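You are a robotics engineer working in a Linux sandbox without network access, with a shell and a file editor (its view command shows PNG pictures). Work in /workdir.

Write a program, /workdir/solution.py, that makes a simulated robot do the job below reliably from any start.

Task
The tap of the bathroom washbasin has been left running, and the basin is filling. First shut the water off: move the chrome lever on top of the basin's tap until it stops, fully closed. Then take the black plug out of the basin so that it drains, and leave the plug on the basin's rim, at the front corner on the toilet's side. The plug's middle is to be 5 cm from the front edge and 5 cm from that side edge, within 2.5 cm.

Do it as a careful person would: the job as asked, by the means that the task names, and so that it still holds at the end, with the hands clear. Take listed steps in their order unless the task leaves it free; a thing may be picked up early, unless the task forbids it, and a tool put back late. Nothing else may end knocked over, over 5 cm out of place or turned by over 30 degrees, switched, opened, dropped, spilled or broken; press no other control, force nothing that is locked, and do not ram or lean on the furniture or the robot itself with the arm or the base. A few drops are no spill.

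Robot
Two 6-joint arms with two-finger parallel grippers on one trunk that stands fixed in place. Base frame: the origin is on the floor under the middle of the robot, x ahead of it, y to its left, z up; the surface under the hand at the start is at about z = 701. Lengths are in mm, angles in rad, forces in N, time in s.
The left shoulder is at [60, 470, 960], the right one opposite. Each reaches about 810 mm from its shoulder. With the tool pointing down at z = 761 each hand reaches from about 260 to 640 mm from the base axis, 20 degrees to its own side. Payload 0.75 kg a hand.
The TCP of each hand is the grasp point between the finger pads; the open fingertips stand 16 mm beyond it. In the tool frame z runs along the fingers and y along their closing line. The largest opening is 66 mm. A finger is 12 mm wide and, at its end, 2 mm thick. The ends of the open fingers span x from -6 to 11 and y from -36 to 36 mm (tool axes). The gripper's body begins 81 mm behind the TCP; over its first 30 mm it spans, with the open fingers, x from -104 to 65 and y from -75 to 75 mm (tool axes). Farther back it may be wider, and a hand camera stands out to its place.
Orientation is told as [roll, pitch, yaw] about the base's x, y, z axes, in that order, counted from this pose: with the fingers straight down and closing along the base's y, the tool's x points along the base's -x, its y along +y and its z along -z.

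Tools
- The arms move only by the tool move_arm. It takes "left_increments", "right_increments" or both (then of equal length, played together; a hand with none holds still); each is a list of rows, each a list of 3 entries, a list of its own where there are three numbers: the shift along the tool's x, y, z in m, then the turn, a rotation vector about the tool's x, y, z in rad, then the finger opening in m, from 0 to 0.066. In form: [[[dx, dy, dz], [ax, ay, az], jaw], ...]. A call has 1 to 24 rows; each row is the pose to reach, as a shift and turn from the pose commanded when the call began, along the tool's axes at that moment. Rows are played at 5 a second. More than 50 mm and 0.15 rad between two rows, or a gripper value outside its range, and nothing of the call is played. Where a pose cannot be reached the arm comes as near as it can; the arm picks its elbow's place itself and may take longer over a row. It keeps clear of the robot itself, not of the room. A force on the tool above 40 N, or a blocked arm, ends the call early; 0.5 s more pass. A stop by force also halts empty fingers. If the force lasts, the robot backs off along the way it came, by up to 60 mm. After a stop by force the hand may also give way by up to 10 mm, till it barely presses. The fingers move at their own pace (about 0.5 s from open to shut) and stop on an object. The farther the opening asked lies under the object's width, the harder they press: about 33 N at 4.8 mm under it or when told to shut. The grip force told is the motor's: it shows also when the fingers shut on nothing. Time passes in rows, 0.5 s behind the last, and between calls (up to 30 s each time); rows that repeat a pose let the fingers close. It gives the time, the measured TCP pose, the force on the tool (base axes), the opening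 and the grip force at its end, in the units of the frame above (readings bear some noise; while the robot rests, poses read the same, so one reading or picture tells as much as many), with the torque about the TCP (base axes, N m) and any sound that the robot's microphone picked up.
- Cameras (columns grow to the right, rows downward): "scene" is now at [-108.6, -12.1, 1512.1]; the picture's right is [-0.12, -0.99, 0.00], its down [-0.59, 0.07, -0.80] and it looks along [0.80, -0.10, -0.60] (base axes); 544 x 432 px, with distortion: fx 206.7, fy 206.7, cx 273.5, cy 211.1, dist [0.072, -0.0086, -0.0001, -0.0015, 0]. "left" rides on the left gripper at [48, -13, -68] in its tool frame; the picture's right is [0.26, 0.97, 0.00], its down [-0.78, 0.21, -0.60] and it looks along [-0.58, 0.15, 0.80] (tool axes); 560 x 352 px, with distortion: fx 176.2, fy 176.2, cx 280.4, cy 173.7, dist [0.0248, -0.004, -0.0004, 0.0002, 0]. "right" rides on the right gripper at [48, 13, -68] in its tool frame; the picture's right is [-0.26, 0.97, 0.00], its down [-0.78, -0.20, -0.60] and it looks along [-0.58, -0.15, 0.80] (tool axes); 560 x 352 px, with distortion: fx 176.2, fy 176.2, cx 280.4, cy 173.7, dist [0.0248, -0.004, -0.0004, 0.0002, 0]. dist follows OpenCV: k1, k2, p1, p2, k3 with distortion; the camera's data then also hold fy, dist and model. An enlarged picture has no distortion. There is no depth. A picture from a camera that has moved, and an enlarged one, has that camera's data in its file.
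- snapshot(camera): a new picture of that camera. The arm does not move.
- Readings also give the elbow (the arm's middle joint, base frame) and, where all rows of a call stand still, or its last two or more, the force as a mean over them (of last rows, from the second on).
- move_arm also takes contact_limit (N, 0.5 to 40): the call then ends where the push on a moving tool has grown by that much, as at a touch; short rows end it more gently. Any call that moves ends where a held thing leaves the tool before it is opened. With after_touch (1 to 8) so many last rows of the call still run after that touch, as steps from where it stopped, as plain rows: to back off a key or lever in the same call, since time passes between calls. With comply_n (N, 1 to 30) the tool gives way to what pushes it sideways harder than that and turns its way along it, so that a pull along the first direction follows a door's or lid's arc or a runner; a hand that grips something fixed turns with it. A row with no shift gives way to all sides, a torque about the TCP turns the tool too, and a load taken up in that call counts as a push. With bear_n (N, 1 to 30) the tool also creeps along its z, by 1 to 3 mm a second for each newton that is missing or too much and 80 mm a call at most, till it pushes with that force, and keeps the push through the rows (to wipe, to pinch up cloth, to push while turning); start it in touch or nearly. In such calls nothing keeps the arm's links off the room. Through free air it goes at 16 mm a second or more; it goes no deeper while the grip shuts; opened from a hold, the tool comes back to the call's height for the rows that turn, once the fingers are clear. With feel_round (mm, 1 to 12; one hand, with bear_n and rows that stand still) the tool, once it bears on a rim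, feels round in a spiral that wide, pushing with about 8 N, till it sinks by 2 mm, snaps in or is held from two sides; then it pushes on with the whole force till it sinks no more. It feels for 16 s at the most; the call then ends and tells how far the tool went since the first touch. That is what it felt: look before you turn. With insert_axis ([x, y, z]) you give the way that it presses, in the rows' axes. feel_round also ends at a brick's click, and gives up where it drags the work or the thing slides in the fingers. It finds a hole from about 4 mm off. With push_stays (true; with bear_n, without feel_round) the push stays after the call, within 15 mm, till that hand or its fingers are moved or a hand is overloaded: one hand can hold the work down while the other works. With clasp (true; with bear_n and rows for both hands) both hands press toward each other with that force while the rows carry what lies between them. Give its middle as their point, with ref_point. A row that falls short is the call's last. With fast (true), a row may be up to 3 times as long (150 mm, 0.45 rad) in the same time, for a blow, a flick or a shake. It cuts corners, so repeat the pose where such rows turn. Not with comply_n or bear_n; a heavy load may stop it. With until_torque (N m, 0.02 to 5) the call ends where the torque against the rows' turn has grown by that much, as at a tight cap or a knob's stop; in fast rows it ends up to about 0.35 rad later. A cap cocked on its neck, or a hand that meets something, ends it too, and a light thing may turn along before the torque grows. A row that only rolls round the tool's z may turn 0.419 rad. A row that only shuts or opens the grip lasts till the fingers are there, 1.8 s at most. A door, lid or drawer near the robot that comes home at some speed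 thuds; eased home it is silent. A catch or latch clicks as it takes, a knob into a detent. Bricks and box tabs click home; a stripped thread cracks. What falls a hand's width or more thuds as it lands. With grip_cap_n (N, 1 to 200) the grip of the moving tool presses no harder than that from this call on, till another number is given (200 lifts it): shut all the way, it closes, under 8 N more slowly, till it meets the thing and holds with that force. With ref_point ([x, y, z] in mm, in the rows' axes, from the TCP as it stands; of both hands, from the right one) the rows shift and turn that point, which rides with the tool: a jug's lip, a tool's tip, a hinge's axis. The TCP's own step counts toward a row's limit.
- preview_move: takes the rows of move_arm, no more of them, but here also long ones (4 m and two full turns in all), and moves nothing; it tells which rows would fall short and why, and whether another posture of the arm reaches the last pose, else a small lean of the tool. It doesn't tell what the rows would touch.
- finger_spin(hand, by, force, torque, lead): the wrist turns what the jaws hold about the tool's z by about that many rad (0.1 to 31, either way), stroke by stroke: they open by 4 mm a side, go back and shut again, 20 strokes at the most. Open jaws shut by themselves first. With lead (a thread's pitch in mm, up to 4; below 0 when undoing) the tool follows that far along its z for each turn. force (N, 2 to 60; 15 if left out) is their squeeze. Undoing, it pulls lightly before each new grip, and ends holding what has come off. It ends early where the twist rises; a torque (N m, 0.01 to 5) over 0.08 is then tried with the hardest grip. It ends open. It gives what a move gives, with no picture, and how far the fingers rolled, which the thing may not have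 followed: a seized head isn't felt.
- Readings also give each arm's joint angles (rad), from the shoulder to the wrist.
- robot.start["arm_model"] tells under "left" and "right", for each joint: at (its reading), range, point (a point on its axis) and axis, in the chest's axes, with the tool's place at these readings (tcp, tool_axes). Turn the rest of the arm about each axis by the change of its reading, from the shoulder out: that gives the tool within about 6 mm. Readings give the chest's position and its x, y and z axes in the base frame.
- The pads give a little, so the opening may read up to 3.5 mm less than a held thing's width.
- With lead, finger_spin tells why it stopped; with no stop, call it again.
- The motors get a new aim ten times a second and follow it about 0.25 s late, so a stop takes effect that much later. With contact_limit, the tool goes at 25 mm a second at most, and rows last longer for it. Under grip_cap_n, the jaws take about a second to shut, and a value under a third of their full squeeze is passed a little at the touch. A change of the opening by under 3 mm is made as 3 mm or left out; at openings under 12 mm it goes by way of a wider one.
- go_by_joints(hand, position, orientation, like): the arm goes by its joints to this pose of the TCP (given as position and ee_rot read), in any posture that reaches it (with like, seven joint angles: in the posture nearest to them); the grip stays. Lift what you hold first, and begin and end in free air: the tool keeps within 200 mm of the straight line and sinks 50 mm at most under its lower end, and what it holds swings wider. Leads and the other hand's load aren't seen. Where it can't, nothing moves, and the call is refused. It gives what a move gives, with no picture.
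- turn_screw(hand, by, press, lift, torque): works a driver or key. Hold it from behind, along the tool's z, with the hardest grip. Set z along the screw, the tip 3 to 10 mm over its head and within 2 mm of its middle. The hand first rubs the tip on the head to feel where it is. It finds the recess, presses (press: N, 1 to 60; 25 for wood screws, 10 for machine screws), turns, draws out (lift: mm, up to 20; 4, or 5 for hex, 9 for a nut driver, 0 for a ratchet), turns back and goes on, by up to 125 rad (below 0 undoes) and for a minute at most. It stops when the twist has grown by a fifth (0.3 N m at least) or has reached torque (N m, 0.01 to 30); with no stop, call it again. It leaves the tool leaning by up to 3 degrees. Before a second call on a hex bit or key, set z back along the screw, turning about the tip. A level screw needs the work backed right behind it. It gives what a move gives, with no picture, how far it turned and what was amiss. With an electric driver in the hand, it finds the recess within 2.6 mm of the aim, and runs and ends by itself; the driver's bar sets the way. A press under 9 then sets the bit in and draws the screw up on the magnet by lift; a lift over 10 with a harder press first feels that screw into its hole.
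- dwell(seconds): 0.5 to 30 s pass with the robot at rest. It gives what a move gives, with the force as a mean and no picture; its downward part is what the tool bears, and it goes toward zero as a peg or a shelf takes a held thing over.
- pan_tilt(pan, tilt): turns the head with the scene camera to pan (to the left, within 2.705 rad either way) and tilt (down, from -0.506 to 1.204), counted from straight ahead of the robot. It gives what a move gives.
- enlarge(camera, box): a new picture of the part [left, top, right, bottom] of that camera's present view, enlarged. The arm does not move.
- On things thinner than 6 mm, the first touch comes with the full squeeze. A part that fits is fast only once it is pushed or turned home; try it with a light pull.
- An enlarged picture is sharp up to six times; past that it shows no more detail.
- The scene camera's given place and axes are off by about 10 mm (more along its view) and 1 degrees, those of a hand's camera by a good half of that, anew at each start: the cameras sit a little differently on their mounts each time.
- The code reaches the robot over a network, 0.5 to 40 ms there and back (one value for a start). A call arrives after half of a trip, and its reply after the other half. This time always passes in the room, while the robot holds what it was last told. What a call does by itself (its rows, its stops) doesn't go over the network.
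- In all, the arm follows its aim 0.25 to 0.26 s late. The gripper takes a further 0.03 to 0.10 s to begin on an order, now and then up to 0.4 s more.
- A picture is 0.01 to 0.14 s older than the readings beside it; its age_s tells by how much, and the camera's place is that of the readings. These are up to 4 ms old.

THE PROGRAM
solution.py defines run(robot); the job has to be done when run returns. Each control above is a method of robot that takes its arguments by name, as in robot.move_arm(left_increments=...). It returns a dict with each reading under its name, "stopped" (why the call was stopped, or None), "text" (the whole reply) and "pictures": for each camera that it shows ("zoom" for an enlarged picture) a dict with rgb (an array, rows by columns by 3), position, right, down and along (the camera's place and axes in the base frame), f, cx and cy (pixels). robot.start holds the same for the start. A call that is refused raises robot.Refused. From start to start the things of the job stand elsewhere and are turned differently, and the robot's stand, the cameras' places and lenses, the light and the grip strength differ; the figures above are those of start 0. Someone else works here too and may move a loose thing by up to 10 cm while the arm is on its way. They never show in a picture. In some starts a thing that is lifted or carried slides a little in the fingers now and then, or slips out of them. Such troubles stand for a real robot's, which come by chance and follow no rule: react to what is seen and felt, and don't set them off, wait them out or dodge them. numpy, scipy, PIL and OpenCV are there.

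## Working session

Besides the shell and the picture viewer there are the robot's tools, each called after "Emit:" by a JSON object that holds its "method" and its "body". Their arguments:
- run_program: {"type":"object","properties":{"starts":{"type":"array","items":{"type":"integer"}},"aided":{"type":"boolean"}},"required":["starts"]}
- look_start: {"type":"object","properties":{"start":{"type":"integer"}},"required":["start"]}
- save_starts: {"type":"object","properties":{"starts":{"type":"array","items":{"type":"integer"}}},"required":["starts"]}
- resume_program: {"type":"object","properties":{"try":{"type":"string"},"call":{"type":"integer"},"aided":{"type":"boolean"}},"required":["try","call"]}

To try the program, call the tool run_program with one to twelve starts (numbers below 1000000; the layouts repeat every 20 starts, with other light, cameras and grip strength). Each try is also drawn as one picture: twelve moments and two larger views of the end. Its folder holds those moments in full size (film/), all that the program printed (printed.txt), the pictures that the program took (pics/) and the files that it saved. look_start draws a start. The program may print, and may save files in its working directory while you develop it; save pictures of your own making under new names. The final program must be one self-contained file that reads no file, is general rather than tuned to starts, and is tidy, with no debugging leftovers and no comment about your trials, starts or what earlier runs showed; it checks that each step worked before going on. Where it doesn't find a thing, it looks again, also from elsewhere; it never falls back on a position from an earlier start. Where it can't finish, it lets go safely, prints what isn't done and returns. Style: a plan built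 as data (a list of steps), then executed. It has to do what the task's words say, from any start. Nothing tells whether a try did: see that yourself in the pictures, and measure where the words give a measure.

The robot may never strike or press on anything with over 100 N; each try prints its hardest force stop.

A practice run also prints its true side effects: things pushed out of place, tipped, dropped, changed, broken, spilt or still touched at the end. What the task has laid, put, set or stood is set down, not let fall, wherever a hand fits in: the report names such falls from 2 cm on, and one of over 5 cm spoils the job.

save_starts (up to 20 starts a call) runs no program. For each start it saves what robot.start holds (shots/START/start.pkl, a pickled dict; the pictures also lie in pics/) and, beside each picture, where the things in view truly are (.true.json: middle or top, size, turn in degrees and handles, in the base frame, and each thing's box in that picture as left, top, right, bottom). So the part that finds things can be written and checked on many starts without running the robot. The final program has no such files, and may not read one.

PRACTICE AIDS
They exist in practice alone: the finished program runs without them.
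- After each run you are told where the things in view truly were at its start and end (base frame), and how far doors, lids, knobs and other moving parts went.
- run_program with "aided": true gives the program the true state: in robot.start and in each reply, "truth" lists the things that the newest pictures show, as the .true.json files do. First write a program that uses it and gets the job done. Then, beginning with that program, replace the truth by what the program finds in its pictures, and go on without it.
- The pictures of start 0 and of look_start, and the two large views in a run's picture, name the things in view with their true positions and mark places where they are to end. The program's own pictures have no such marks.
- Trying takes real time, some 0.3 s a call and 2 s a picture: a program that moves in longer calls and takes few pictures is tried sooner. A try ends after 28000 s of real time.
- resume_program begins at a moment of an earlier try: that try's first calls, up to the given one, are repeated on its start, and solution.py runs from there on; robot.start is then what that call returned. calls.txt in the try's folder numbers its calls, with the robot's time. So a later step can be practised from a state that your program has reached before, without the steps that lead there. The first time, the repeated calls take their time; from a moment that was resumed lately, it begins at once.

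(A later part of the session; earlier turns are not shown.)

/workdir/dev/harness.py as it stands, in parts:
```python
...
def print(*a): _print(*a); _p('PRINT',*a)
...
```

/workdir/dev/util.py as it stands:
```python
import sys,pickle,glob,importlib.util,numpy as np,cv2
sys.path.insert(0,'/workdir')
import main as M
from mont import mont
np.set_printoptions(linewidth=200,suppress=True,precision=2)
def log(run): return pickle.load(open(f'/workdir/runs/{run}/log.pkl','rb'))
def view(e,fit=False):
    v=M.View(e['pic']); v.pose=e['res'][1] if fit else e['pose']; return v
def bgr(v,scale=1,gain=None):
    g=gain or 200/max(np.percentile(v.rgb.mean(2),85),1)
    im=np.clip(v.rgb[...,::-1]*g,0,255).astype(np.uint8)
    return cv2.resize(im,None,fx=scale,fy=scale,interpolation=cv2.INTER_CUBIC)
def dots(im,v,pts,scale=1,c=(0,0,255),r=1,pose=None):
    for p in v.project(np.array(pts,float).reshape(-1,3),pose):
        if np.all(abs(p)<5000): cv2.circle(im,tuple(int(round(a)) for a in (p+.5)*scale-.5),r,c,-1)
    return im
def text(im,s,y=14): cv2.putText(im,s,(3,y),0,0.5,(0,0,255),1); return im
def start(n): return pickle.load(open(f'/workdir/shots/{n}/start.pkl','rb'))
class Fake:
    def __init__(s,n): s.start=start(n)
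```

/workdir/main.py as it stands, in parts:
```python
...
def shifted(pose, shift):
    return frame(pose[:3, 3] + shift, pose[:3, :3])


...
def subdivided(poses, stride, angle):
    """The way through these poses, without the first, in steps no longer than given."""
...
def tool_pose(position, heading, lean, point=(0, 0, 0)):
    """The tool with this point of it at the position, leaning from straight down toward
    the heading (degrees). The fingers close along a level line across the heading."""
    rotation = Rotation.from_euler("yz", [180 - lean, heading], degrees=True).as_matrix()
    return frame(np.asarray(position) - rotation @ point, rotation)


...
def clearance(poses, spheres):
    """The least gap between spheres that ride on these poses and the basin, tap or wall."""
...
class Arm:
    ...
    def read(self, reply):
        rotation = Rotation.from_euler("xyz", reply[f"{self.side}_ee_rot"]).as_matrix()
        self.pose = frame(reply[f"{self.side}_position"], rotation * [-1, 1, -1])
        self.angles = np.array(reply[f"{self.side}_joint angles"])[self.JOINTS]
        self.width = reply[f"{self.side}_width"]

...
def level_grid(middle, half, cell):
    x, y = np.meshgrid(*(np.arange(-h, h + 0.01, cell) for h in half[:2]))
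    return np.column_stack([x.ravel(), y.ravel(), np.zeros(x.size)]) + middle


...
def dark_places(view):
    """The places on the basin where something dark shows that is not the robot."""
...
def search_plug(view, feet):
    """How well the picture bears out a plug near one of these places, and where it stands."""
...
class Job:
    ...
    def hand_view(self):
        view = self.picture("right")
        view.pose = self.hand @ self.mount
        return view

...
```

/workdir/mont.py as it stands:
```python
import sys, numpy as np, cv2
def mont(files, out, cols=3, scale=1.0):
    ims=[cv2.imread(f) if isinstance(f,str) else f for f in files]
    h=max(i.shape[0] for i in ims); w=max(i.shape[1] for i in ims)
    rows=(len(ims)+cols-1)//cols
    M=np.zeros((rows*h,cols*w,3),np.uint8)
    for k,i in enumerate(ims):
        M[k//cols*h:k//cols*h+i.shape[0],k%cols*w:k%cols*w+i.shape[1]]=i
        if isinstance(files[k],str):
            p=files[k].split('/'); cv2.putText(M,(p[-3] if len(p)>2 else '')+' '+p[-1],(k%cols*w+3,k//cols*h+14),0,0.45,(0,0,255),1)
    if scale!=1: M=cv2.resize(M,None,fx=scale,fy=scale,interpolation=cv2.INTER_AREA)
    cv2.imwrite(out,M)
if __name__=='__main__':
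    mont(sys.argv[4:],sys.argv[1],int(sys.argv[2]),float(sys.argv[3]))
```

```bash
cd /workdir && sed -n 420,840p main.py
```

```text
    return shifted(view.pose, shifts[(outside - inside).mean(axis=1).argmax(), 0])


def level_grid(middle, half, cell):
    x, y = np.meshgrid(*(np.arange(-h, h + 0.01, cell) for h in half[:2]))
    return np.column_stack([x.ravel(), y.ravel(), np.zeros(x.size)]) + middle


def plug_likeness(view, feet, blur):
    """From 0 to 1: how much the picture looks like a plug standing at each of these places."""
    def shades(offsets):
        return sample(view.gray, view.project(feet[:, None] + offsets))

    def beside_knob(offsets):
        sight = unit(view.pose[:3, 3] - feet)[:, None]
        return norm(np.cross(UP * KNOB_HEIGHT - offsets, sight), axis=2) > KNOB_RADIUS + blur

    def mean(values, weights=True):
        weights = np.isfinite(values) & weights
        return np.sum(np.nan_to_num(values) * weights, axis=1) / np.maximum(weights.sum(axis=1), 0.6 * values.shape[1])

    ring = circle(24)
    inner = ring * (DISC_RADIUS - 1 - blur) + UP * 4
    outer = ring * (DISC_RADIUS + blur) + UP * 3
    face = np.r_[inner, ring[::2] * 15 + UP * 6, ring[::3] * 9 + UP * 8]
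    face_shades, open_face = shades(face), beside_knob(face)
    level = mean(face_shades, open_face)[:, None]
    dark = mean(np.clip((0.62 - face_shades) / 0.2, 0, 1), open_face)
    even = mean(np.clip(1.3 - abs(face_shades - level) / 0.2, 0, 1), open_face)
    edged = mean(np.clip((shades(outer) - face_shades[:, :24]) / 0.2, 0, 1), open_face[:, :24])
    knob = np.r_[ring[::2] * (KNOB_RADIUS - blur), ring[::4] * 4] + UP * (KNOB_HEIGHT + 2)
    shiny = mean(np.clip((shades(knob) - level) / 0.25, 0, 1))
    return dark * even * edged * shiny


def dark_places(view):
    """The places on the basin where something dark shows that is not the robot."""
    grid = level_grid(0, RIM_HALF - 5, 3.0)
    overhanging = abs(bowl_measure((grid - BOWL_MIDDLE)[:, :2] / BOWL_HALF) - 0.96) < 0.04
    feet = np.r_[on_surface(grid), grid[overhanging]]
    front = view.project(feet + unit((view.pose[:3, 3] - feet) * [1, 1, 0]) * 16 + UP * 6)
    return feet[(sample(view.gray, front) < 0.55) & (sample(view.robot_mask(), front, 1) == 0)]


def search_plug(view, feet):
    """How well the picture bears out a plug near one of these places, and where it stands."""
    if not len(feet):
        return 0.0, None
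    rough = feet[plug_likeness(view, feet, 3.0).argmax()]
    feet = level_grid(rough, (4, 4), 0.5)
    likeness = plug_likeness(view, feet, 2.0)
    return likeness.max(), feet[likeness >= 0.95 * likeness.max()].mean(axis=0)


def stream_contrast(view):
    """How much darker a line straight down from the nozzle is than the bowl behind it;
    None if that line is hidden."""
    sideways = unit(np.cross(NOZZLE - view.pose[:3, 3], UP))
    strip = NOZZLE - np.arange(35, 125)[:, None, None] * UP + np.arange(-16, 17)[:, None] * sideways
    shades = sample(view.gray, view.project(strip), 0)
    if np.mean(shades < 0.25) > 0.15:
        return None
    groove = (shades[:, :-10] + shades[:, 10:]) / 2 - shades[:, 5:-5]
    return np.median(groove, axis=0).max()


def blueness(view, points):
    """How much bluer than the basin's porcelain these points look; NaN where they are hidden."""
    colours = cv2.blur(view.rgb, (5, 5)) + 1
    blue = np.log(colours[..., 2] / colours[..., 0])
    blue[(view.gray < 0.4) | (colours.max(axis=2) > 252)] = np.nan
    porcelain = on_surface(level_grid(0, RIM_HALF - 12, 6))
    porcelain = sample(blue, view.project(porcelain[porcelain[:, 2] > -40]))
    return sample(blue, view.project(points)) - np.nanmedian(porcelain)


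# ---------------------------------------------------------------- the job

class Job:
    """What the robot knows so far, and the moves and looks that the steps are made of."""

    def __init__(self, robot):
        self.robot = robot
        self.arm, self.spare_arm = Arm(robot, "right"), Arm(robot, "left")
        self.basin = None  # the basin's frame in the base frame
        self.head_view = None  # the head camera's whole view, posed in the basin's frame
        self.toilet_side = None  # 1 on the left, -1 on the right
        self.mount = None  # the hand camera's true pose in the tool's frame
        self.error = np.zeros(6)  # the step from the hand's read pose to its true one
        self.way_out = []  # the poses by which the hand gets back into free air

    @property
    def hand(self):
        return nudged(inv(self.basin) @ self.arm.pose, self.error)

    @property
    def lean(self):
        return np.degrees(np.arcsin(-self.hand[2, 0]))

    def as_read(self, poses):
        return [self.basin @ nudged(pose, -self.error) for pose in poses]

    def corner(self, inset):
        return (RIM_HALF - inset) * [-1, self.toilet_side, 0]

    def reaches(self, poses):
        """Whether the arm gets to these poses with ease, and with its forearm clear."""
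        track = self.arm.track(self.as_read(poses)) or []
        forearm = [inv(self.basin) @ place for angles in track for place in self.arm.forearm(angles)]
        return bool(track) and clearance(forearm, FOREARM_SPHERE) > 15

    def go(self, *poses, stride=30.0):
        stopped = self.arm.move(self.as_read(poses), stride)
        if stopped:
            raise Setback(stopped)

    def settle(self, pose, within):
        for _ in range(3):
            if norm(step_between(self.hand, pose)[:3] * [1, 1, 0.4]) < within:
                break
            self.go(pose, stride=15)

    def push(self, *poses):
        """Move slowly toward a pose that may lie beyond a touch; how far above it the hand stays."""
        self.arm.move(self.as_read(poses), 5.0, free=False)
        return self.hand[2, 3] - poses[-1][2, 3]

    def touch_down(self, pose):
        """Lower the hand until something near this pose holds it up."""
        self.settle(shifted(pose, UP * 14), 2.5)
        for depth in range(-5, 26, 5):
            if self.push(shifted(pose, -UP * depth)) > 4.5:
                return
        raise Setback("the hand felt nothing where it should have touched")

    def rest_of_way_out(self):
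        return [pose for pose in self.way_out if pose[2, 3] > self.hand[2, 3] + 6]

    def picture(self, camera, box=None):
        if box is None:
            return View(self.robot.snapshot(camera=camera)["pictures"][camera])
        return View(self.robot.enlarge(camera=camera, box=box)["pictures"]["zoom"])

    def head_close_up(self, points):
        view = self.picture("scene", self.head_view.box_round(points))
        view.pose = self.head_view.pose
        return view

    def hand_view(self):
        view = self.picture("right")
        view.pose = self.hand @ self.mount
        return view

    def locate_hand(self, view, shift=5.0, degrees=2.0):
        """Correct the hand's pose by the rim in its camera's view; whether that worked."""
        fit = align(view, rim_outline, shift, degrees)
        if fit.hits < 25 or fit.share < 0.5:
            return False
        self.error = step_between(inv(self.basin) @ self.arm.pose, fit.pose @ inv(self.mount))
        view.pose = fit.pose
        return True


WHOLE_BASIN = level_grid(0, RIM_HALF + 31, 50)
LOOKOUT = tool_pose([-80, -160, 230], 80, 5)


def clear_spare_arm(job, _attempt):
    arm = job.spare_arm
    if arm.shoulder[1] - arm.pose[1, 3] > 130:
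        arm.move([tool_pose(arm.shoulder + [210, -80, 180], 0, 0)], 40)
    if arm.shoulder[1] - arm.pose[1, 3] > 130:
        raise Setback("the left arm is still in the way")


def find_basin(job, attempt):
    if attempt:
        job.arm.move([tool_pose(job.arm.shoulder + [230, 60, 190], 0, 0)])
    job.robot.pan_tilt(pan=(-0.1, 0.15, -0.4, -0.7)[attempt], tilt=0.8)
    whole = job.picture("scene")
    camera = whole.pose
    whole.pose = inv(search_basin(whole)) @ camera
    job.head_view = whole
    fit = align(job.head_close_up(WHOLE_BASIN), rim_outline, 12, 1.2)
    if fit.hits < 110 or fit.share < 0.5:
        raise Setback("the basin's rim is not to be seen")
    whole.pose = fit.pose
    tilted = camera @ inv(fit.pose)
    level = turn(UP * np.arctan2(tilted[1, 0], tilted[0, 0]))
    job.basin = frame(camera[:3, 3] - level @ fit.pose[:3, 3], level)


def find_toilet(job, _attempt):
    """The toilet is on the side where a porcelain cistern stands along the wall."""
    porcelain = {side: np.mean(blueness(job.head_view, level_grid([120, side * 720, -60], (70, 280), 10))
                               > -0.07) for side in (1, -1)}
    job.toilet_side = max(porcelain, key=porcelain.get)
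    if porcelain[job.toilet_side] < 2 * porcelain[-job.toilet_side] + 0.08:
        raise Setback("no cistern is to be seen beside the basin")


def calibrate_hand(job, attempt):
    place, heading = (((-150, -30, 290), 15), ((-130, -90, 260), 50), ((-170, 20, 320), 0))[attempt]
    job.go(tool_pose(place, heading, 0))
    view = job.picture("right")
    view.pose = inv(job.arm.pose) @ view.pose
    view.pose = search_mount(view)
    fit = align(view, finger_outline, 2.5, 0.6, black=True)
    if fit.share < 0.7:
        raise Setback("the hand's camera does not make out the fingertips")
    job.mount = fit.pose
    view.pose = job.hand @ job.mount
    if not job.locate_hand(view, 14, 3.5):
        raise Setback("the hand's camera does not make out the rim")


def press_lever(job, attempt):
    """Press the lever down with the fingertips, harder and harder, till it gives no more."""
    job.go(tool_pose([-50, 0, 265], 5, 15))
    job.locate_hand(job.hand_view())
    spot = LEVER_SHUT + ((0, 0, 0), (0, 0, 0), (8, 12, 0), (8, -12, 0))[attempt]
    shut = tool_pose(spot, 0, 45)
    above = shifted(shut, UP * 65)
    job.arm.jaw = JAW_ON_LEVER
    job.go(above)
    job.way_out = [shifted(shut, UP * 35), shifted(above, [-60, -20, 0])]
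    job.settle(shifted(shut, UP * 45), 3)
    for depth in (8, 20, 32, 44, 56):
        before = job.hand[2, 3] - spot[2]
        height = job.push(shifted(shut, -UP * depth)) - depth
        blocked = before - height < 2
        if blocked and height < 9 and not attempt or height < -14:
            break
    withdraw(job)
    if not blocked or not -14 < height < 14:
        raise Setback("the fingers did not feel the lever's stop")


def check_water_off(job):
    contrast = stream_contrast(job.head_close_up(NOZZLE + circle(4) * 120))
    if contrast is None:
        raise Setback("the tap's nozzle is hidden")
    if contrast > 0.022:
        raise Setback("the water is still running")


def look_for_plug(job):
    """Where the plug stands, seen by the head or else by the hand from several places."""
    view = job.head_close_up(WHOLE_BASIN)
    likeness, foot = search_plug(view, dark_places(view))
    for lookout in (LOOKOUT, tool_pose([-90, -40, 160], 85, 0), tool_pose([-150, 0, 290], 15, 0)):
        if likeness > 0.4:
            return foot
        job.go(lookout)
        view = job.hand_view()
        job.locate_hand(view)
        likeness, foot = search_plug(view, dark_places(view))
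    if likeness <= 0.4:
        raise Setback("the plug is not to be seen")
    return foot


def plan_approach(job, foot, leans=(20, 30, -30)):
    """The way down to a hold on the knob of a plug at this place that keeps the hand best
    off the basin: poses in free air, beside the plug, over it and at the knob."""
    options = []
    for heading, lean, sidestep in product(range(-15, 196, 15), leans, (0, 30, 60, 100)):
        hold = tool_pose(foot + UP * KNOB_HEIGHT, heading, lean, PAD_MIDDLE)
        over = shifted(hold, UP * 42)
        beside = shifted(over, [-sidestep, 0, 15])
        way = [shifted(beside, UP * max(70 - beside[2, 3], 15)), beside, over, hold]
        gap = clearance(subdivided(way, 20, 1), HAND_SPHERES)
        if gap > 0:
            options.append((abs(heading - 75) / 15 + abs(lean - 20) / 5 + sidestep / 30 - min(gap, 22), way))
    for _, way in sorted(options, key=lambda option: option[0]):
        if job.reaches(way + [shifted(way[-1], -UP * 20)]):
            return way
    raise Setback("the hand has no room there")


def take_plug(job, _attempt):
    if job.arm.holding:
        return
    withdraw(job)
    foot = look_for_plug(job)
    entry, beside, over, hold = plan_approach(job, foot)
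    job.go(shifted(entry, UP * 60), entry)
    job.locate_hand(job.hand_view())
    job.way_out = [over, beside, entry]
    job.go(beside, over, stride=22)
    likeness, seen = search_plug(job.hand_view(), level_grid(foot, (21, 21), 3.0))
    if likeness < 0.35 or norm((seen - foot)[:2]) > 16:
        raise Setback("the plug is no longer where it was")
    over, hold = (shifted(pose, (seen - foot) * [1, 1, 0]) for pose in (over, hold))
    job.way_out[0] = over
    job.arm.jaw = JAW_ROUND_KNOB
    job.settle(shifted(hold, UP * 28), 4)
    job.touch_down(hold)
    job.push(shifted(job.hand, UP * 9), shifted(job.hand, UP * 2))  # from above, for the friction
    job.arm.grip(0)
    if not -6 < job.arm.width - 2 * KNOB_RADIUS < 4:
        job.arm.grip(max(JAW_ROUND_KNOB, min(job.arm.width + 15, JAW_OPEN)))
        raise Setback("the fingers did not close on the plug's knob")
    job.go(over, stride=10)


def check_plug_held(job):
    if not job.arm.holding:
        raise Setback("the plug has slipped from the fingers")


def put_down(job, foot):
    """Carry the plug to this place, over the bowl for as long as can be, and let it go
    once it stands there."""
    entry, beside, over, hold = plan_approach(job, foot, [job.lean])
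    near = shifted(hold, UP * 24)
    if foot[2] < 0:
        job.go(*job.rest_of_way_out(), entry, beside, over, near, stride=22)
    else:
        over_bowl = shifted(near, unit(BOWL_MIDDLE - foot) * [130, 90, 0] + UP * 6)
        job.go(*job.rest_of_way_out(), over_bowl, near, stride=22)
        job.locate_hand(job.hand_view())
    job.way_out = [over, beside, entry]
    check_plug_held(job)
    job.touch_down(hold)
    check_plug_held(job)
    job.push(job.hand)
    job.arm.grip(JAW_OFF_KNOB)


def park_plug(job):
    """Stand the plug beside the drain, wherever the hand has room for that."""
    for offset in ((-20, -70, 0), (-20, 70, 0), (-45, 0, 0), (0, -110, 0)):
        if job.arm.holding:
            with suppress(Setback):
                put_down(job, on_surface(BOWL_MIDDLE + offset))
    if job.arm.holding:
        raise Setback("there is no room to stand the plug")


def set_plug_on_corner(job, _attempt):
    if job.lean < 0:
        park_plug(job)
        raise Setback("the plug has to be taken anew for that")
    put_down(job, job.corner(AIM_INSET))
    withdraw(job)


def withdraw(job):
    """Take the empty hand back out by the way that it came, to where it hides nothing."""
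    if job.rest_of_way_out():
        job.go(*job.rest_of_way_out(), stride=18)
    job.way_out = []
    job.arm.jaw = JAW_OPEN
    if norm(step_between(job.hand, LOOKOUT)[:3]) > 30:
        job.go(LOOKOUT)


def check_plug_placed(job):
    miss = norm(look_for_plug(job) - job.corner(GOAL_INSET))
    if miss > GOAL_TOLERANCE - 8:
        raise Setback(f"the plug stands {miss:.0f} mm from its place")


def wait(job, _attempt):
    job.robot.dwell(seconds=2)


def check_drained(job):
    floor = on_surface(level_grid(BOWL_MIDDLE, BOWL_HALF * 0.45, 5))
    if np.mean(blueness(job.head_close_up(WHOLE_BASIN), floor) > 0.045) > 0.2:
        raise Setback("water still stands in the basin")


# A step that fails is tried again, or the plan goes back to the step that it names.
Step = namedtuple("Step", "name action check tries back_to", defaults=(None, 3, None))

PLAN = [
    Step("move the left arm out of the way", clear_spare_arm),
    Step("find the washbasin", find_basin, tries=4),
    Step("find the toilet's side", find_toilet, tries=4, back_to="find the washbasin"),
    Step("calibrate the hand's camera", calibrate_hand),
    Step("shut the water off", press_lever, check_water_off, tries=4),
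    Step("take the plug out", take_plug, check_plug_held, tries=12),
    Step("leave the plug on the rim's corner", set_plug_on_corner, check_plug_placed, tries=12,
         back_to="take the plug out"),
    Step("let the basin drain", wait, check_drained, tries=15),
    Step("see that the plug stays in its place", wait, check_plug_placed, tries=12,
         back_to="take the plug out"),
]


def let_go_safely(job):
    """Stand a plug that is still held beside the drain, and take the hand clear."""
    if job.mount is not None:
        park_plug(job)
        withdraw(job)


def run(robot):
    job, attempts, names = Job(robot), Counter(), [step.name for step in PLAN]
    index = 0
    while index < len(PLAN) and attempts[index] < PLAN[index].tries:
        step = PLAN[index]
        attempts[index] += 1
        try:
            step.action(job, attempts[index] - 1)
            if step.check:
                step.check(job)
            index += 1
        except (Setback, robot.Refused) as setback:
            print(f"Could not {step.name}: {setback}.")
            index = names.index(step.back_to or step.name)
    try:
        let_go_safely(job)
    except (Setback, robot.Refused) as setback:
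        print(f"Could not take the hand clear: {setback}.")
    if index < len(PLAN):
        print(f"Not done: {'; '.join(names[index:])}.")
    else:
        print("Done: the water is off, the basin has drained and the plug is on the rim.")
```

```bash
cd /workdir && cat dev/harness.py; ls runs/014_start42; cut -c1-200 runs/014_start42/out.txt | head -90
```

```text
# ---- practice harness
import pickle as _pk, time as _time, traceback as _tb
np.set_printoptions(linewidth=200,suppress=True,precision=1)
_DEG=np.array([1,1,1,57.3,57.3,57.3]); _S={'t':0,'T':{},'log':[]}
def _p(*a): open('out.txt','a').write('%5.1f '%_S['t']+' '.join(map(str,a))+'\n')
class _Robot:
    def __init__(s,r):
        s._r=r; s.start=r.start; s.Refused=r.Refused; s._tr(r.start)
    def _tr(s,r):
        _S['new']={o['name']:o for o in r.get('truth') or []}; _S['T'].update(_S['new'])
    def __getattr__(s,n):
        def f(**k):
            r=getattr(s._r,n)(**k); s._tr(r); _S['t']=r.get('t',_S['t'])
            if 'right_position' in r: _S['r']=r
            if n in('snapshot','enlarge'): _S['pic']=list(r['pictures'].values())[0]
            if n=='move_arm':
                x={k:v for k,v in r.items() if not k.startswith(('left_','right_','chest','head','right joints','left joints')) and not k.startswith('stop') and k not in ('t','text','stopped','truth','pictures')}
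                if x or r['stopped']: _p('   EXTRA',x,r['stopped'])
            return r
        return f
def _wrap(o,name,after):
    f=o[name] if isinstance(o,dict) else getattr(o,name)
    def g(*a,**k):
        t=_time.process_time(); r=f(*a,**k); _S['cpu']='cpu %.2f'%(_time.process_time()-t); after(r,*a,**k); return r
    if isinstance(o,dict): o[name]=g
    else: setattr(o,name,g)
def _plug():
    o=_S['new'].get('plug')
    return '' if not o else 'TRUE %s tilt %s'%(np.array(o['centre'])-_S['T']['vanity unit']['centre']-[0,0,433],o['tilt'])
def _keep(kind,v,r=None): _S['log'].append(dict(kind=kind,t=_S['t'],pic=v._pic,pose=v.pose.copy(),T=dict(_S['T']),res=r))
_G=globals()
_wrap(View,'__init__',lambda r,v,p:setattr(v,'_pic',p))
_wrap(Job,'__init__',lambda r,j,*a:_S.update(job=j))
_wrap(Arm,'move',lambda r,a,poses,*x,**k:_p('move' if k.get('free',True) else 'push',a.side[0],poses[-1][:3,3],'err',step_between(poses[-1],a.pose)*_DEG,'F',_S['r'][a.side+'_force'],'w',a.width,_plug()))
_wrap(Arm,'grip',lambda r,a,j:_p('grip',j,a.pose[:3,3],'w',a.width,_S['r']['right_grasp_force'],_plug()))
_wrap(_G,'align',lambda r,v,o,*a,**k:(_p('align',o.__name__,'hits %.0f share %.2f'%(r.hits,r.share),step_between(v.pose,r.pose)*_DEG,_S['cpu']),_keep('align '+o.__name__,v,tuple(r))))
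_wrap(Job,'locate_hand',lambda r,j,*a:_p('located',r,j.error*_DEG))
_wrap(_G,'search_plug',lambda r,v,*a,**k:(_p('plug',r,_plug(),_S['cpu']),_keep('plug',v,r and tuple(r))))
_wrap(_G,'stream_contrast',lambda r,v:(_p('stream',r),_keep('stream',v,r)))
_wrap(_G,'blueness',lambda r,v,p:(_p('blue',np.nanpercentile(r,[10,50,90])*100,'>-.07: %.2f  >.05: %.2f'%(np.mean(r>-.07),np.mean(r>.05))),_keep('tints',v)))
_wrap(_G,'plan_approach',lambda r,*a,**k:_p('grasp',r[-1][:3,2]*100,r[0][:3,3],'gap %.1f'%clearance(subdivided(r,20,1),HAND_SPHERES),_S['cpu']))
_print=print
def print(*a): _print(*a); _p('PRINT',*a)
_run=run
def run(robot):
    try: _run(_Robot(robot))
    except Exception: _p(_tb.format_exc()); raise
    finally:
        if _S['job'].head_view: _keep('head',_S['job'].head_view)
        _pk.dump(_S['log'],open('log.pkl','wb'))
calls.txt
film
film.png
log.pkl
out.txt
pics
printed.txt
solution.py
  1.2 align rim_outline hits 279 share 0.93 [ -3.   26.6 -14.8  -1.   -0.4  -1.4] cpu 0.11
  1.2 blue [-14.5  -3.2   0.8] >-.07: 0.70  >.05: 0.00
  1.2 blue [-18.7 -13.2 -11.6] >-.07: 0.00  >.05: 0.00
  2.8 move r [ 327.4 -260.6 1144.8] err [-1.2  0.1  0.6  0.  -0.2 -0. ] F [-9.8, -10.0, -10.1] w 66.0 TRUE [ -11.  -12. -139.] tilt 0
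  2.8 align finger_outline hits 47 share 0.98 [ 0.6  0.3 -2.8 -0.5 -0.2  0.6] cpu 0.04
  2.8 align rim_outline hits 175 share 0.90 [-21.5   0.5  15.7   0.9  -1.2  -1. ] cpu 0.10
  2.8 located True [-19.9   0.8  16.7   0.9  -1.2  -1. ]
  4.8 move r [ 447.6 -232.6 1103. ] err [ 1.8  1.1 -2.8 -0.2  0.2  0.4] F [-14.8, -8.7, -8.0] w 66.0 TRUE [ -11.  -12. -139.] tilt 0
  4.8 align rim_outline hits 110 share 0.80 [-0.6 -1.6  0.1 -0.1 -0.1  0.2] cpu 0.08
  4.8 located True [-20.4  -0.7  17.    0.8  -1.4  -0.8]
  6.6 move r [ 574.1 -232.5 1081.8] err [-0.5 -0.3 -2.6  0.4  0.3  0.1] F [3.0, 2.5, 7.3] w 11.8 TRUE [ -11.  -12. -139.] tilt 0
  7.7 move r [ 574.1 -232.5 1061.8] err [ 0.8 -1.6  0.4 -0.2  0.2  0. ] F [2.4, 0.2, 6.9] w 11.8 TRUE [ -11.  -12. -139.] tilt 0
 10.6 push r [ 574.1 -232.5 1008.8] err [ 1.1  1.1 11.5  0.1 -1.6  0.3] F [8.4, 5.7, 15.4] w 12.1 TRUE [ -11.  -12. -139.] tilt 0
 12.4 push r [ 574.1 -232.5  996.8] err [ 2.4  1.5 23.4  0.4 -2.9  0.5] F [7.0, 6.0, 22.0] w 12.3 TRUE [ -11.  -12. -139.] tilt 0
 14.5 move r [ 513.9 -251.9 1081.8] err [-1.6  0.1  0.2  0.1 -0.4 -0.1] F [15.9, 8.9, 3.5] w 11.8 TRUE [ -11.  -12. -139.] tilt 0
 18.0 move r [ 416.4 -390.9 1067.8] err [-1.4  0.2  1.8  0.4  0.5  0. ] F [-16.5, -1.8, -9.8] w 65.9 TRUE [ -11.  -12. -139.] tilt 0
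 18.0 stream 0.006359756
 18.0 plug (np.float64(0.9223991818184631), array([ -10.8,  -11.5, -139. ])) TRUE [ -11.  -12. -139.] tilt 0 cpu 0.01
 18.0 grasp [ 12.9 -48.3 -86.6] [-71.8  -7.9  70. ] gap 27.3 cpu 0.12
 20.9 move r [ 426.2 -238.9  907.8] err [ 2.3  0.8  1.7 -0.  -0.5  0.3] F [3.2, 2.8, 6.1] w 65.9 TRUE [ -11.  -12. -139.] tilt 0
 20.9 align rim_outline hits 37 share 0.91 [ 5.6 -0.4 -1.3  0.4  1.2  0.4] cpu 0.08
 20.9 located True [-16.5  -0.4  15.5   1.2  -0.2  -0.5]
 23.5 move r [ 482.3 -239.7  766.1] err [-1.6  3.2  0.9  0.1  0.3  0.4] F [-17.0, -13.2, 3.4] w 65.9 TRUE [ -59.  -64. -139.] tilt 0
 23.5 plug (np.float64(0.461731094837852), array([ -20.6,   -6.7, -139. ])) TRUE [ -59.  -64. -139.] tilt 0 cpu 0.00
 24.7 move r [ 472.6 -234.9  752.1] err [ 2.  -1.1  0.6 -0.   0.   0.1] F [4.4, 3.5, 5.3] w 36.9 TRUE [ -59.  -64. -139.] tilt 0
 25.6 move r [ 472.6 -234.9  738.1] err [-1.   0.4  0.  -0.1 -0.2 -0.2] F [-8.3, -7.7, 5.6] w 36.9 TRUE [ -59.  -64. -139.] tilt 0
 26.7 push r [ 472.6 -234.9  729.1] err [-1.2 -0.1 -0.5 -0.3  0.1  0.1] F [-14.2, -10.9, 7.1] w 36.9 TRUE [ -59.  -64. -139.] tilt 0
 27.7 push r [ 472.6 -234.9  724.1] err [-1.7 -0.5 -0.7 -0.4  0.1  0.3] F [-13.7, -10.0, 7.5] w 36.9 TRUE [ -59.  -64. -139.] tilt 0
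 28.7 push r [ 472.6 -234.9  719.1] err [-1.9 -0.3 -1.  -0.2  0.1 -0.1] F [-13.3, -10.9, 6.6] w 36.9 TRUE [ -59.  -64. -139.] tilt 0
 29.6 push r [ 472.6 -234.9  714.1] err [-0.9 -0.2  3.6 -0.1  0.2 -0.1] F [-16.5, -12.5, 13.1] w 37.7 TRUE [ -59.  -64. -139.] tilt 0
 30.7 push r [ 472.6 -234.9  709.1] err [-0.2  0.4  8.6 -0.2  0.2  0.1] F [-23.7, -16.7, 23.4] w 38.9 TRUE [ -59.  -64. -139.] tilt 0
 32.2 push r [ 472.4 -234.5  719.7] err [-0.5  0.6 -1.   0.3 -0.  -0.1] F [-3.5, -2.8, 4.0] w 36.9 TRUE [ -59.  -64. -139.] tilt 0
 33.6 grip 0 [ 471.8 -233.8  718.6] w 0.0 26.5 TRUE [ -59.  -64. -139.] tilt 0
 35.7 grip 37.0 [ 471.8 -233.8  718.5] w 37.0 0.1 TRUE [ -59.  -64. -139.] tilt 0
 35.7 PRINT Could not take the plug out: the fingers did not close on the plug's knob.
 39.3 move r [ 422.4 -239.1  909.2] err [-0.8  0.6 -3.8 -0.2  0.3 -0.1] F [-1.6, -1.8, -8.9] w 37.0 TRUE [ -59.  -64. -139.] tilt 0
 41.6 move r [ 412.6 -391.1 1069.2] err [-1.9 -0.8 -1.4  0.  -0.1 -0.2] F [-0.5, 0.8, -8.8] w 66.0 TRUE [ -59.  -64. -139.] tilt 0
 41.6 plug (np.float64(1.0), array([ -59. ,  -63.8, -139. ])) TRUE [ -59.  -64. -139.] tilt 0 cpu 0.01
 41.6 grasp [  8.9  33.  -94. ] [-58.7 -62.5  70. ] gap 26.9 cpu 0.12
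 44.1 move r [ 434.9 -293.8  909.2] err [-0.3 -0.8  2.7 -0.2  0.   0.1] F [2.8, -0.4, 7.9] w 66.0 TRUE [ -59.  -64. -139.] tilt 0
 44.1 align rim_outline hits 99 share 0.98 [-2.3 -2.7  0.5 -0.7 -0.9 -0.6] cpu 0.08
 44.1 located True [-17.3  -4.1  15.7   0.5  -1.1  -1.1]
 46.3 move r [ 435.7 -290.2  768.3] err [ 0.7  1.2 -1.6  0.1 -0.  -0.3] F [1.8, 0.3, 5.6] w 66.0 TRUE [ -59.  -64. -139.] tilt 0
 46.3 plug (np.float64(0.9176260798712731), array([ -55.9,  -64.3, -139. ])) TRUE [ -59.  -64. -139.] tilt 0 cpu 0.00
 47.3 move r [ 438.8 -290.7  754.3] err [ 1.9  2.   1.4  0.2 -0.4  0.4] F [-11.2, -3.0, 6.9] w 37.0 TRUE [ -59.  -64. -139.] tilt 0
 48.4 move r [ 438.8 -290.7  740.3] err [ 0.3 -0.4  0.9  0.1 -0.1  0.1] F [4.8, 1.4, 5.5] w 37.0 TRUE [ -59.  -64. -139.] tilt 0
 49.5 push r [ 438.8 -290.7  731.3] err [ 0.3 -1.9  0.4 -0.3  0.  -0.5] F [-11.5, -4.3, 7.8] w 37.0 TRUE [ -59.  -64. -139.] tilt 0
 50.6 push r [ 438.8 -290.7  726.3] err [ 0.4 -1.7  1.  -0.3  0.  -0.5] F [-10.8, -3.9, 7.3] w 37.0 TRUE [ -59.  -64. -139.] tilt 0
 51.7 push r [ 438.8 -290.7  721.3] err [ 2.4 -0.2  4.9  0.1 -0.3 -0.4] F [-13.8, -5.7, 15.3] w 37.2 TRUE [ -57.  -63. -139.] tilt 0
 53.3 push r [ 441.2 -290.9  728.2] err [ 0.7 -0.5  1.4 -0.2 -0.1 -0.3] F [-6.8, -2.6, 6.5] w 37.0 TRUE [ -58.  -63. -139.] tilt 0
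 54.6 grip 0 [ 442.8 -290.7  729.8] w 18.9 33.0 TRUE [ -55.  -63. -138.] tilt 1
 56.1 move r [ 438.8 -290.7  768.3] err [-1.6 -2.4 -3.7 -0.5  0.4 -0.2] F [12.9, 3.2, -10.7] w 18.9 TRUE [ -60.  -65. -103.] tilt 1
 56.1 grasp [  8.6  32.1 -94.3] [-173.6  256.3   98.2] gap 38.8 cpu 0.03
 62.2 move r [324.1  29.8 889.2] err [ 0.3 -1.5 -1.5 -0.3  0.   0.3] F [-10.7, -19.6, -2.0] w 18.8 TRUE [-175.  261.   17.] tilt 1
 62.2 align rim_outline hits 40 share 0.77 [-1.8  5.7  2.7  1.1  0.6 -0.2] cpu 0.07
 62.2 located True [-19.5   2.5  19.3   1.6  -0.5  -1.3]
 63.2 move r [326.2  23.2 875.6] err [-0.6  1.1 -0.7  0.2  0.  -0.2] F [2.6, 3.8, 4.9] w 18.8 TRUE [-174.  256.    5.] tilt 0
 64.3 push r [326.2  23.2 866.6] err [ 0.9  0.   4.3 -0.1 -0.1 -0.3] F [1.9, 3.4, 10.5] w 18.8 TRUE [-172.  255.    1.] tilt 0
 65.5 push r [326.2  23.2 861.6] err [ 1.4  0.4  9.1  0.2 -0.4 -0.3] F [1.1, 3.4, 17.4] w 18.8 TRUE [-172.  255.    0.] tilt 0
 66.4 push r [327.6  23.6 870.7] err [-0.1 -0.   0.  -0.   0.  -0. ] F [2.6, 7.9, 10.5] w 18.8 TRUE [-172.  256.    0.] tilt 0
 68.5 grip 31.0 [327.4  23.7 870.7] w 30.8 0.1 TRUE [-172.  256.    0.] tilt 0
 70.1 move r [326.2  23.2 933.6] err [ 0.8 -0.9  0.6 -0.2 -0.2  0.1] F [-1.2, -1.1, -9.8] w 30.8 TRUE [-172.  256.    0.] tilt 0
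 73.8 move r [ 415.5 -394.1 1065.5] err [-0.8  1.   2.2  0.6 -0.1 -0.3] F [-14.1, -1.7, -9.2] w 65.8 TRUE [-172.  256.    0.] tilt 0
 73.8 plug (np.float64(0.996383774190238), array([-170.8,  256.1,    0. ])) TRUE [-172.  256.    0.] tilt 0 cpu 0.01
 76.3 blue [0.5 2.  3.2] >-.07: 0.96  >.05: 0.00
 78.9 plug (np.float64(0.9965385518454981), array([-170.8,  256. ,    0. ])) TRUE [-172.  256.    0.] tilt 0 cpu 0.01
 78.9 PRINT Done: the water is off, the basin has drained and the plug is on the rim.
```

```bash
cd /workdir && cat dev/pl.py; python3 dev/pl.py 2 1 014_42:1,3; ls pics/a.png
```

```text
from util import *
ims=[]
for a in sys.argv[3:]:
    run,ks=a.split(':'); P=[e for e in log(run.replace('_','_start')) if e['kind']=='plug']
    for k in ks.split(','):
        e=P[int(k)]; v=view(e); im=bgr(v)
        if e['res'][1] is not None: dots(im,v,e['res'][1]+M.circle(24)*24+M.UP*4)
        ims.append(text(im,'%s %s %.2f'%(run,k,e['res'][0])))
mont(ims,'/workdir/pics/a.png',int(sys.argv[1]),float(sys.argv[2]))
pics/a.png
```

View /workdir/pics/a.png

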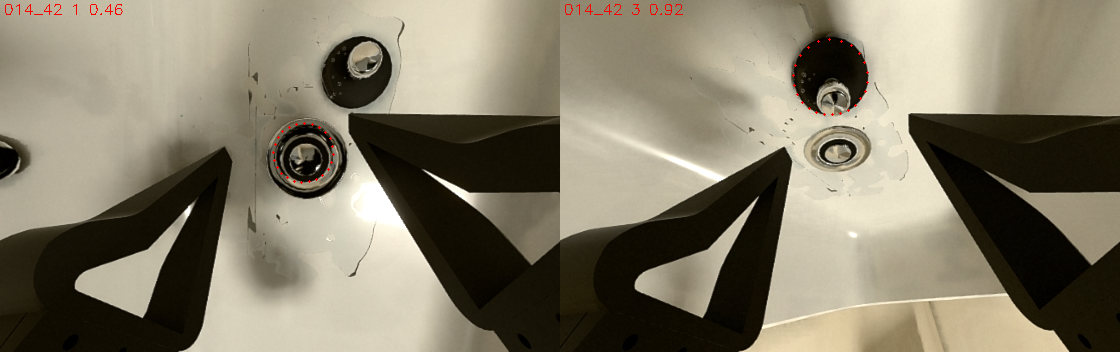

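```bash
cd /workdir && cat dev/util.py; ls runs | tr '\n' ' '; cut -c1-170 runs/014_start43/out.txt | grep -E "plug \(|grasp|PRINT"
```

```text
import sys,pickle,glob,importlib.util,numpy as np,cv2
sys.path.insert(0,'/workdir')
import main as M
from mont import mont
np.set_printoptions(linewidth=200,suppress=True,precision=2)
def log(run): return pickle.load(open(f'/workdir/runs/{run}/log.pkl','rb'))
def view(e,fit=False):
    v=M.View(e['pic']); v.pose=e['res'][1] if fit else e['pose']; return v
def bgr(v,scale=1,gain=None):
    g=gain or 200/max(np.percentile(v.rgb.mean(2),85),1)
    im=np.clip(v.rgb[...,::-1]*g,0,255).astype(np.uint8)
    return cv2.resize(im,None,fx=scale,fy=scale,interpolation=cv2.INTER_CUBIC)
def dots(im,v,pts,scale=1,c=(0,0,255),r=1,pose=None):
    for p in v.project(np.array(pts,float).reshape(-1,3),pose):
        if np.all(abs(p)<5000): cv2.circle(im,tuple(int(round(a)) for a in (p+.5)*scale-.5),r,c,-1)
    return im
def text(im,s,y=14): cv2.putText(im,s,(3,y),0,0.5,(0,0,255),1); return im
def start(n): return pickle.load(open(f'/workdir/shots/{n}/start.pkl','rb'))
class Fake:
    def __init__(s,n): s.start=start(n)
002_start0 003_start0 004_start0 004_start10 004_start4 005_start0 005_start1 005_start4 006_start0 006_start10 007_start0 008_start1 008_start10 008_start11 008_start12 008_start2 008_start3 008_start4 008_start5 008_start6 008_start7 008_start8 008_start9 009_start11 009_start12 009_start13 009_start14 009_start15 009_start16 009_start17 009_start18 009_start19 009_start20 009_start21 009_start9 010_start10 010_start4 011_start24 011_start30 012_start22 012_start23 012_start26 012_start27 013_start25 013_start26 013_start28 013_start29 013_start31 013_start32 013_start33 013_start34 013_start35 013_start36 014_start36 014_start37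 014_start38 014_start39 014_start40 014_start41 014_start42 014_start43 014_start44 014_start45 014_start46 014_start47  18.0 plug (np.float64(0.9358572868856031), array([ -11.5,  -13.8, -139. ])) TRUE [ -11.  -13. -139.] tilt 0 cpu 0.01
 18.0 grasp [ 12.9 -48.3 -86.6] [-72.4 -10.2  70. ] gap 27.3 cpu 0.12
 23.5 plug (np.float64(0.6105847714551917), array([  -8.6,  -11.6, -139. ])) TRUE [ -11.  -13. -139.] tilt 0 cpu 0.00
 34.0 grasp [ -0.  -50.  -86.6] [-91.7 -66.3  70. ] gap 24.5 cpu 0.04
 47.6 PRINT Could not leave the plug on the rim's corner: the plug has to be taken anew for that.
 53.1 plug (np.float64(1.0), array([ -69.3,  -70.7, -139. ])) TRUE [ -70.  -71. -139.] tilt 0 cpu 0.01
 53.1 grasp [  8.9  33.  -94. ] [-68.9 -69.4  70. ] gap 27.3 cpu 0.14
 57.9 plug (np.float64(0.8696731610841115), array([ -67.5,  -70.3, -139. ])) TRUE [ -70.  -71. -139.] tilt 0 cpu 0.00
 68.8 grasp [  8.8  32.9 -94. ] [-173.7  256.3   98.2] gap 38.7 cpu 0.04
 89.8 plug (np.float64(0.9984678543608576), array([-170.5,  259.8,    0. ])) TRUE [-171.  259.    0.] tilt 0 cpu 0.01
 94.9 plug (np.float64(0.9978622403108712), array([-170.5,  259.8,    0. ])) TRUE [-171.  259.    0.] tilt 0 cpu 0.01
 94.9 PRINT Done: the water is off, the basin has drained and the plug is on the rim.
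```

```bash
cd /workdir/dev && cat > hov.py <<'E'
from util import *
import os
rows=[]
for d in sorted(glob.glob('/workdir/runs/0*/log.pkl')):
    run=d.split('/')[-2]
    if run[:3]<'008': continue
    try: L=log(run)
    except Exception as ex: continue
    P=[e for e in L if e['kind']=='plug']
    for k,e in enumerate(P):
        if e['pic']['rgb'].shape[:2]!=(352,560) or e['pose'][2,3]>160: continue
        v=view(e); T=e['T']; true=np.array(T['plug']['centre'])-T['vanity unit']['centre']-[0,0,433]
        if e['res'] is None or e['res'][1] is None: continue
        loc=e['res'][1]
        l1,f1=M.search_plug(v,M.level_grid(loc,(21,21),3.))
        dp=M.dark_places(v)
        dp=dp[np.linalg.norm((dp-f1)[:,:2],axis=1)>30]
        l2,f2=M.search_plug(v,dp)
        present=np.linalg.norm((f1-true)[:2])<16
        rows.append((present,l1,l2))
        if not present or l2>0.3 or l1<0.6: print(run,k,'present' if present else 'ABSENT','%.2f %.2f'%(l1,l2),f1,f2,true,T['plug']['tilt'])
r=np.array(rows,float); print(len(r),r[:,0].sum()); print(np.sort(r[r[:,0]==1,1])[:12])
E
python3 hov.py
cat > pa.py <<'E'
from util import *
for foot in ([-11,-13,-139],[-20,0,-139],[-30,0,-139],[-41,0,-139]):
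  foot=np.array(foot,float); o=[]
  for heading, lean, sidestep in M.product(range(-15, 196, 15), (20,30,-30), (0, 30, 60, 100)):
        hold = M.tool_pose(foot + M.UP * M.KNOB_HEIGHT, heading, lean, M.PAD_MIDDLE)
        over = M.shifted(hold, M.UP * 42)
        beside = M.shifted(over, [-sidestep, 0, 15])
        way = [M.shifted(beside, M.UP * max(70 - beside[2, 3], 15)), beside, over, hold]
        gap = M.clearance(M.subdivided(way, 20, 1), M.HAND_SPHERES)
        o.append((round(abs(heading - 75) / 15 + abs(lean - 20) / 5 + sidestep / 30 - min(gap, 22),1),heading,lean,sidestep,round(gap,1)))
  o.sort(); print(foot,[tuple(map(float,x)) for x in o[:2]],[tuple(map(float,x)) for x in o if x[2]>0][:2])
E
python3 pa.py
```

```text
008_start5 1 ABSENT 0.54 0.09 [ 87.42  -7.08 -72.06] [ -19.5    0.  -139. ] [ -54.  -87. -139.] 0
009_start11 1 ABSENT 0.15 0.10 [ -22.41   -3.08 -139.  ] [  64.23  -49.62 -124.44] [ -55.   86. -139.] 0
009_start12 1 ABSENT 0.10 1.00 [ -19.15    0.16 -139.  ] [ -30.77   58.66 -139.  ] [ -30.   60. -139.] 0
009_start20 1 ABSENT 0.14 0.85 [ -15.33   -2.13 -139.  ] [  11.75   38.06 -138.85] [   6.   39. -139.] 0
012_start22 11 present 0.55 0.06 [-107.33   97.38 -138.2 ] [-160.     95.96 -107.89] [-107.   96. -136.] 7
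012_start22 21 ABSENT 0.00 0.03 [-132.13  214.83  -87.4 ] [-140.    248.2   -20.03] [-152.  218.   -8.] 79
012_start22 23 present 0.49 0.04 [-172.89  230.8   -13.25] [-147.    247.75   -8.98] [-174.  226.    0.] 0
013_start33 1 ABSENT 0.12 0.04 [ -26.15    2.96 -139.  ] [ -21.5  -25.  -139. ] [ -61.  -65. -138.] 0
013_start35 6 ABSENT 0.06 0.01 [ -60.1    92.92 -138.57] [ -23.75   56.75 -139.  ] [ -64.   63. -139.] 0
014_start38 1 ABSENT 0.22 0.98 [ -20.28   -1.3  -138.99] [  -1.97  -91.41 -138.92] [  -6.  -94. -139.] 0
014_start42 1 ABSENT 0.46 0.96 [ -20.72   -6.59 -139.  ] [ -56.56  -67.62 -138.99] [ -59.  -64. -139.] 0
014_start47 1 ABSENT 0.13 0.95 [ -19.1   -0.4 -139. ] [  -9.52   56.68 -138.99] [ -12.   56. -139.] 0
147 137.0
[0.49 0.55 0.6  0.61 0.62 0.63 0.64 0.65 0.65 0.67 0.67 0.67]
[ -11.  -13. -139.] [(-8.0, 105.0, -30.0, 60.0, 27.0), (-7.4, 105.0, 20.0, 100.0, 12.8)] [(-7.4, 105.0, 20.0, 100.0, 12.8), (-2.7, 120.0, 20.0, 100.0, 9.0)]
[ -20.    0. -139.] [(-12.5, 90.0, 20.0, 60.0, 15.5), (-9.6, 75.0, 20.0, 60.0, 11.6)] [(-12.5, 90.0, 20.0, 60.0, 15.5), (-9.6, 75.0, 20.0, 60.0, 11.6)]
[ -30.    0. -139.] [(-19.0, 90.0, 20.0, 60.0, 22.6), (-15.7, 75.0, 20.0, 60.0, 17.7)] [(-19.0, 90.0, 20.0, 60.0, 22.6), (-15.7, 75.0, 20.0, 60.0, 17.7)]
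[ -41.    0. -139.] [(-20.8, 75.0, 20.0, 30.0, 21.8), (-16.8, 90.0, 20.0, 60.0, 19.8)] [(-20.8, 75.0, 20.0, 30.0, 21.8), (-16.8, 90.0, 20.0, 60.0, 19.8)]
```

```bash
cd /workdir && cp main.py dev/main_v14.py && python3 - <<'E'
s=open('main.py').read()
def rep(a,b):
    global s
    assert s.count(a)==1,a
    s=s.replace(a,b)
rep('''    likeness, seen = search_plug(job.hand_view(), level_grid(foot, (21, 21), 3.0))
    if likeness < 0.35 or norm((seen - foot)[:2]) > 16:
''','''    view = job.hand_view()
    likeness, seen = search_plug(view, level_grid(foot, (21, 21), 3.0))
    elsewhere = np.array([place for place in dark_places(view) if norm((place - seen)[:2]) > 30])
    if likeness < max(0.35, search_plug(view, elsewhere)[0]) or norm((seen - foot)[:2]) > 16:
''')
rep('''        weights = np.isfinite(values) & weights
        return np.sum(np.nan_to_num(values) * weights, axis=1) / np.maximum(weights.sum(axis=1), 0.6 * values.shape[1])
''','''        weights = np.isfinite(values) & weights
        count = np.maximum(weights.sum(axis=1), 0.6 * values.shape[1])
        return np.sum(np.nan_to_num(values) * weights, axis=1) / count
''')
open('main.py','w').write(s)
E
awk 'length>105{print FILENAME": "FNR": "length}' main.py; python3 -m pyflakes main.py 2>&1 | head; cp main.py solution.py
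```

```text
main.py: 694: 109
python3.13: No module named pyflakes
```

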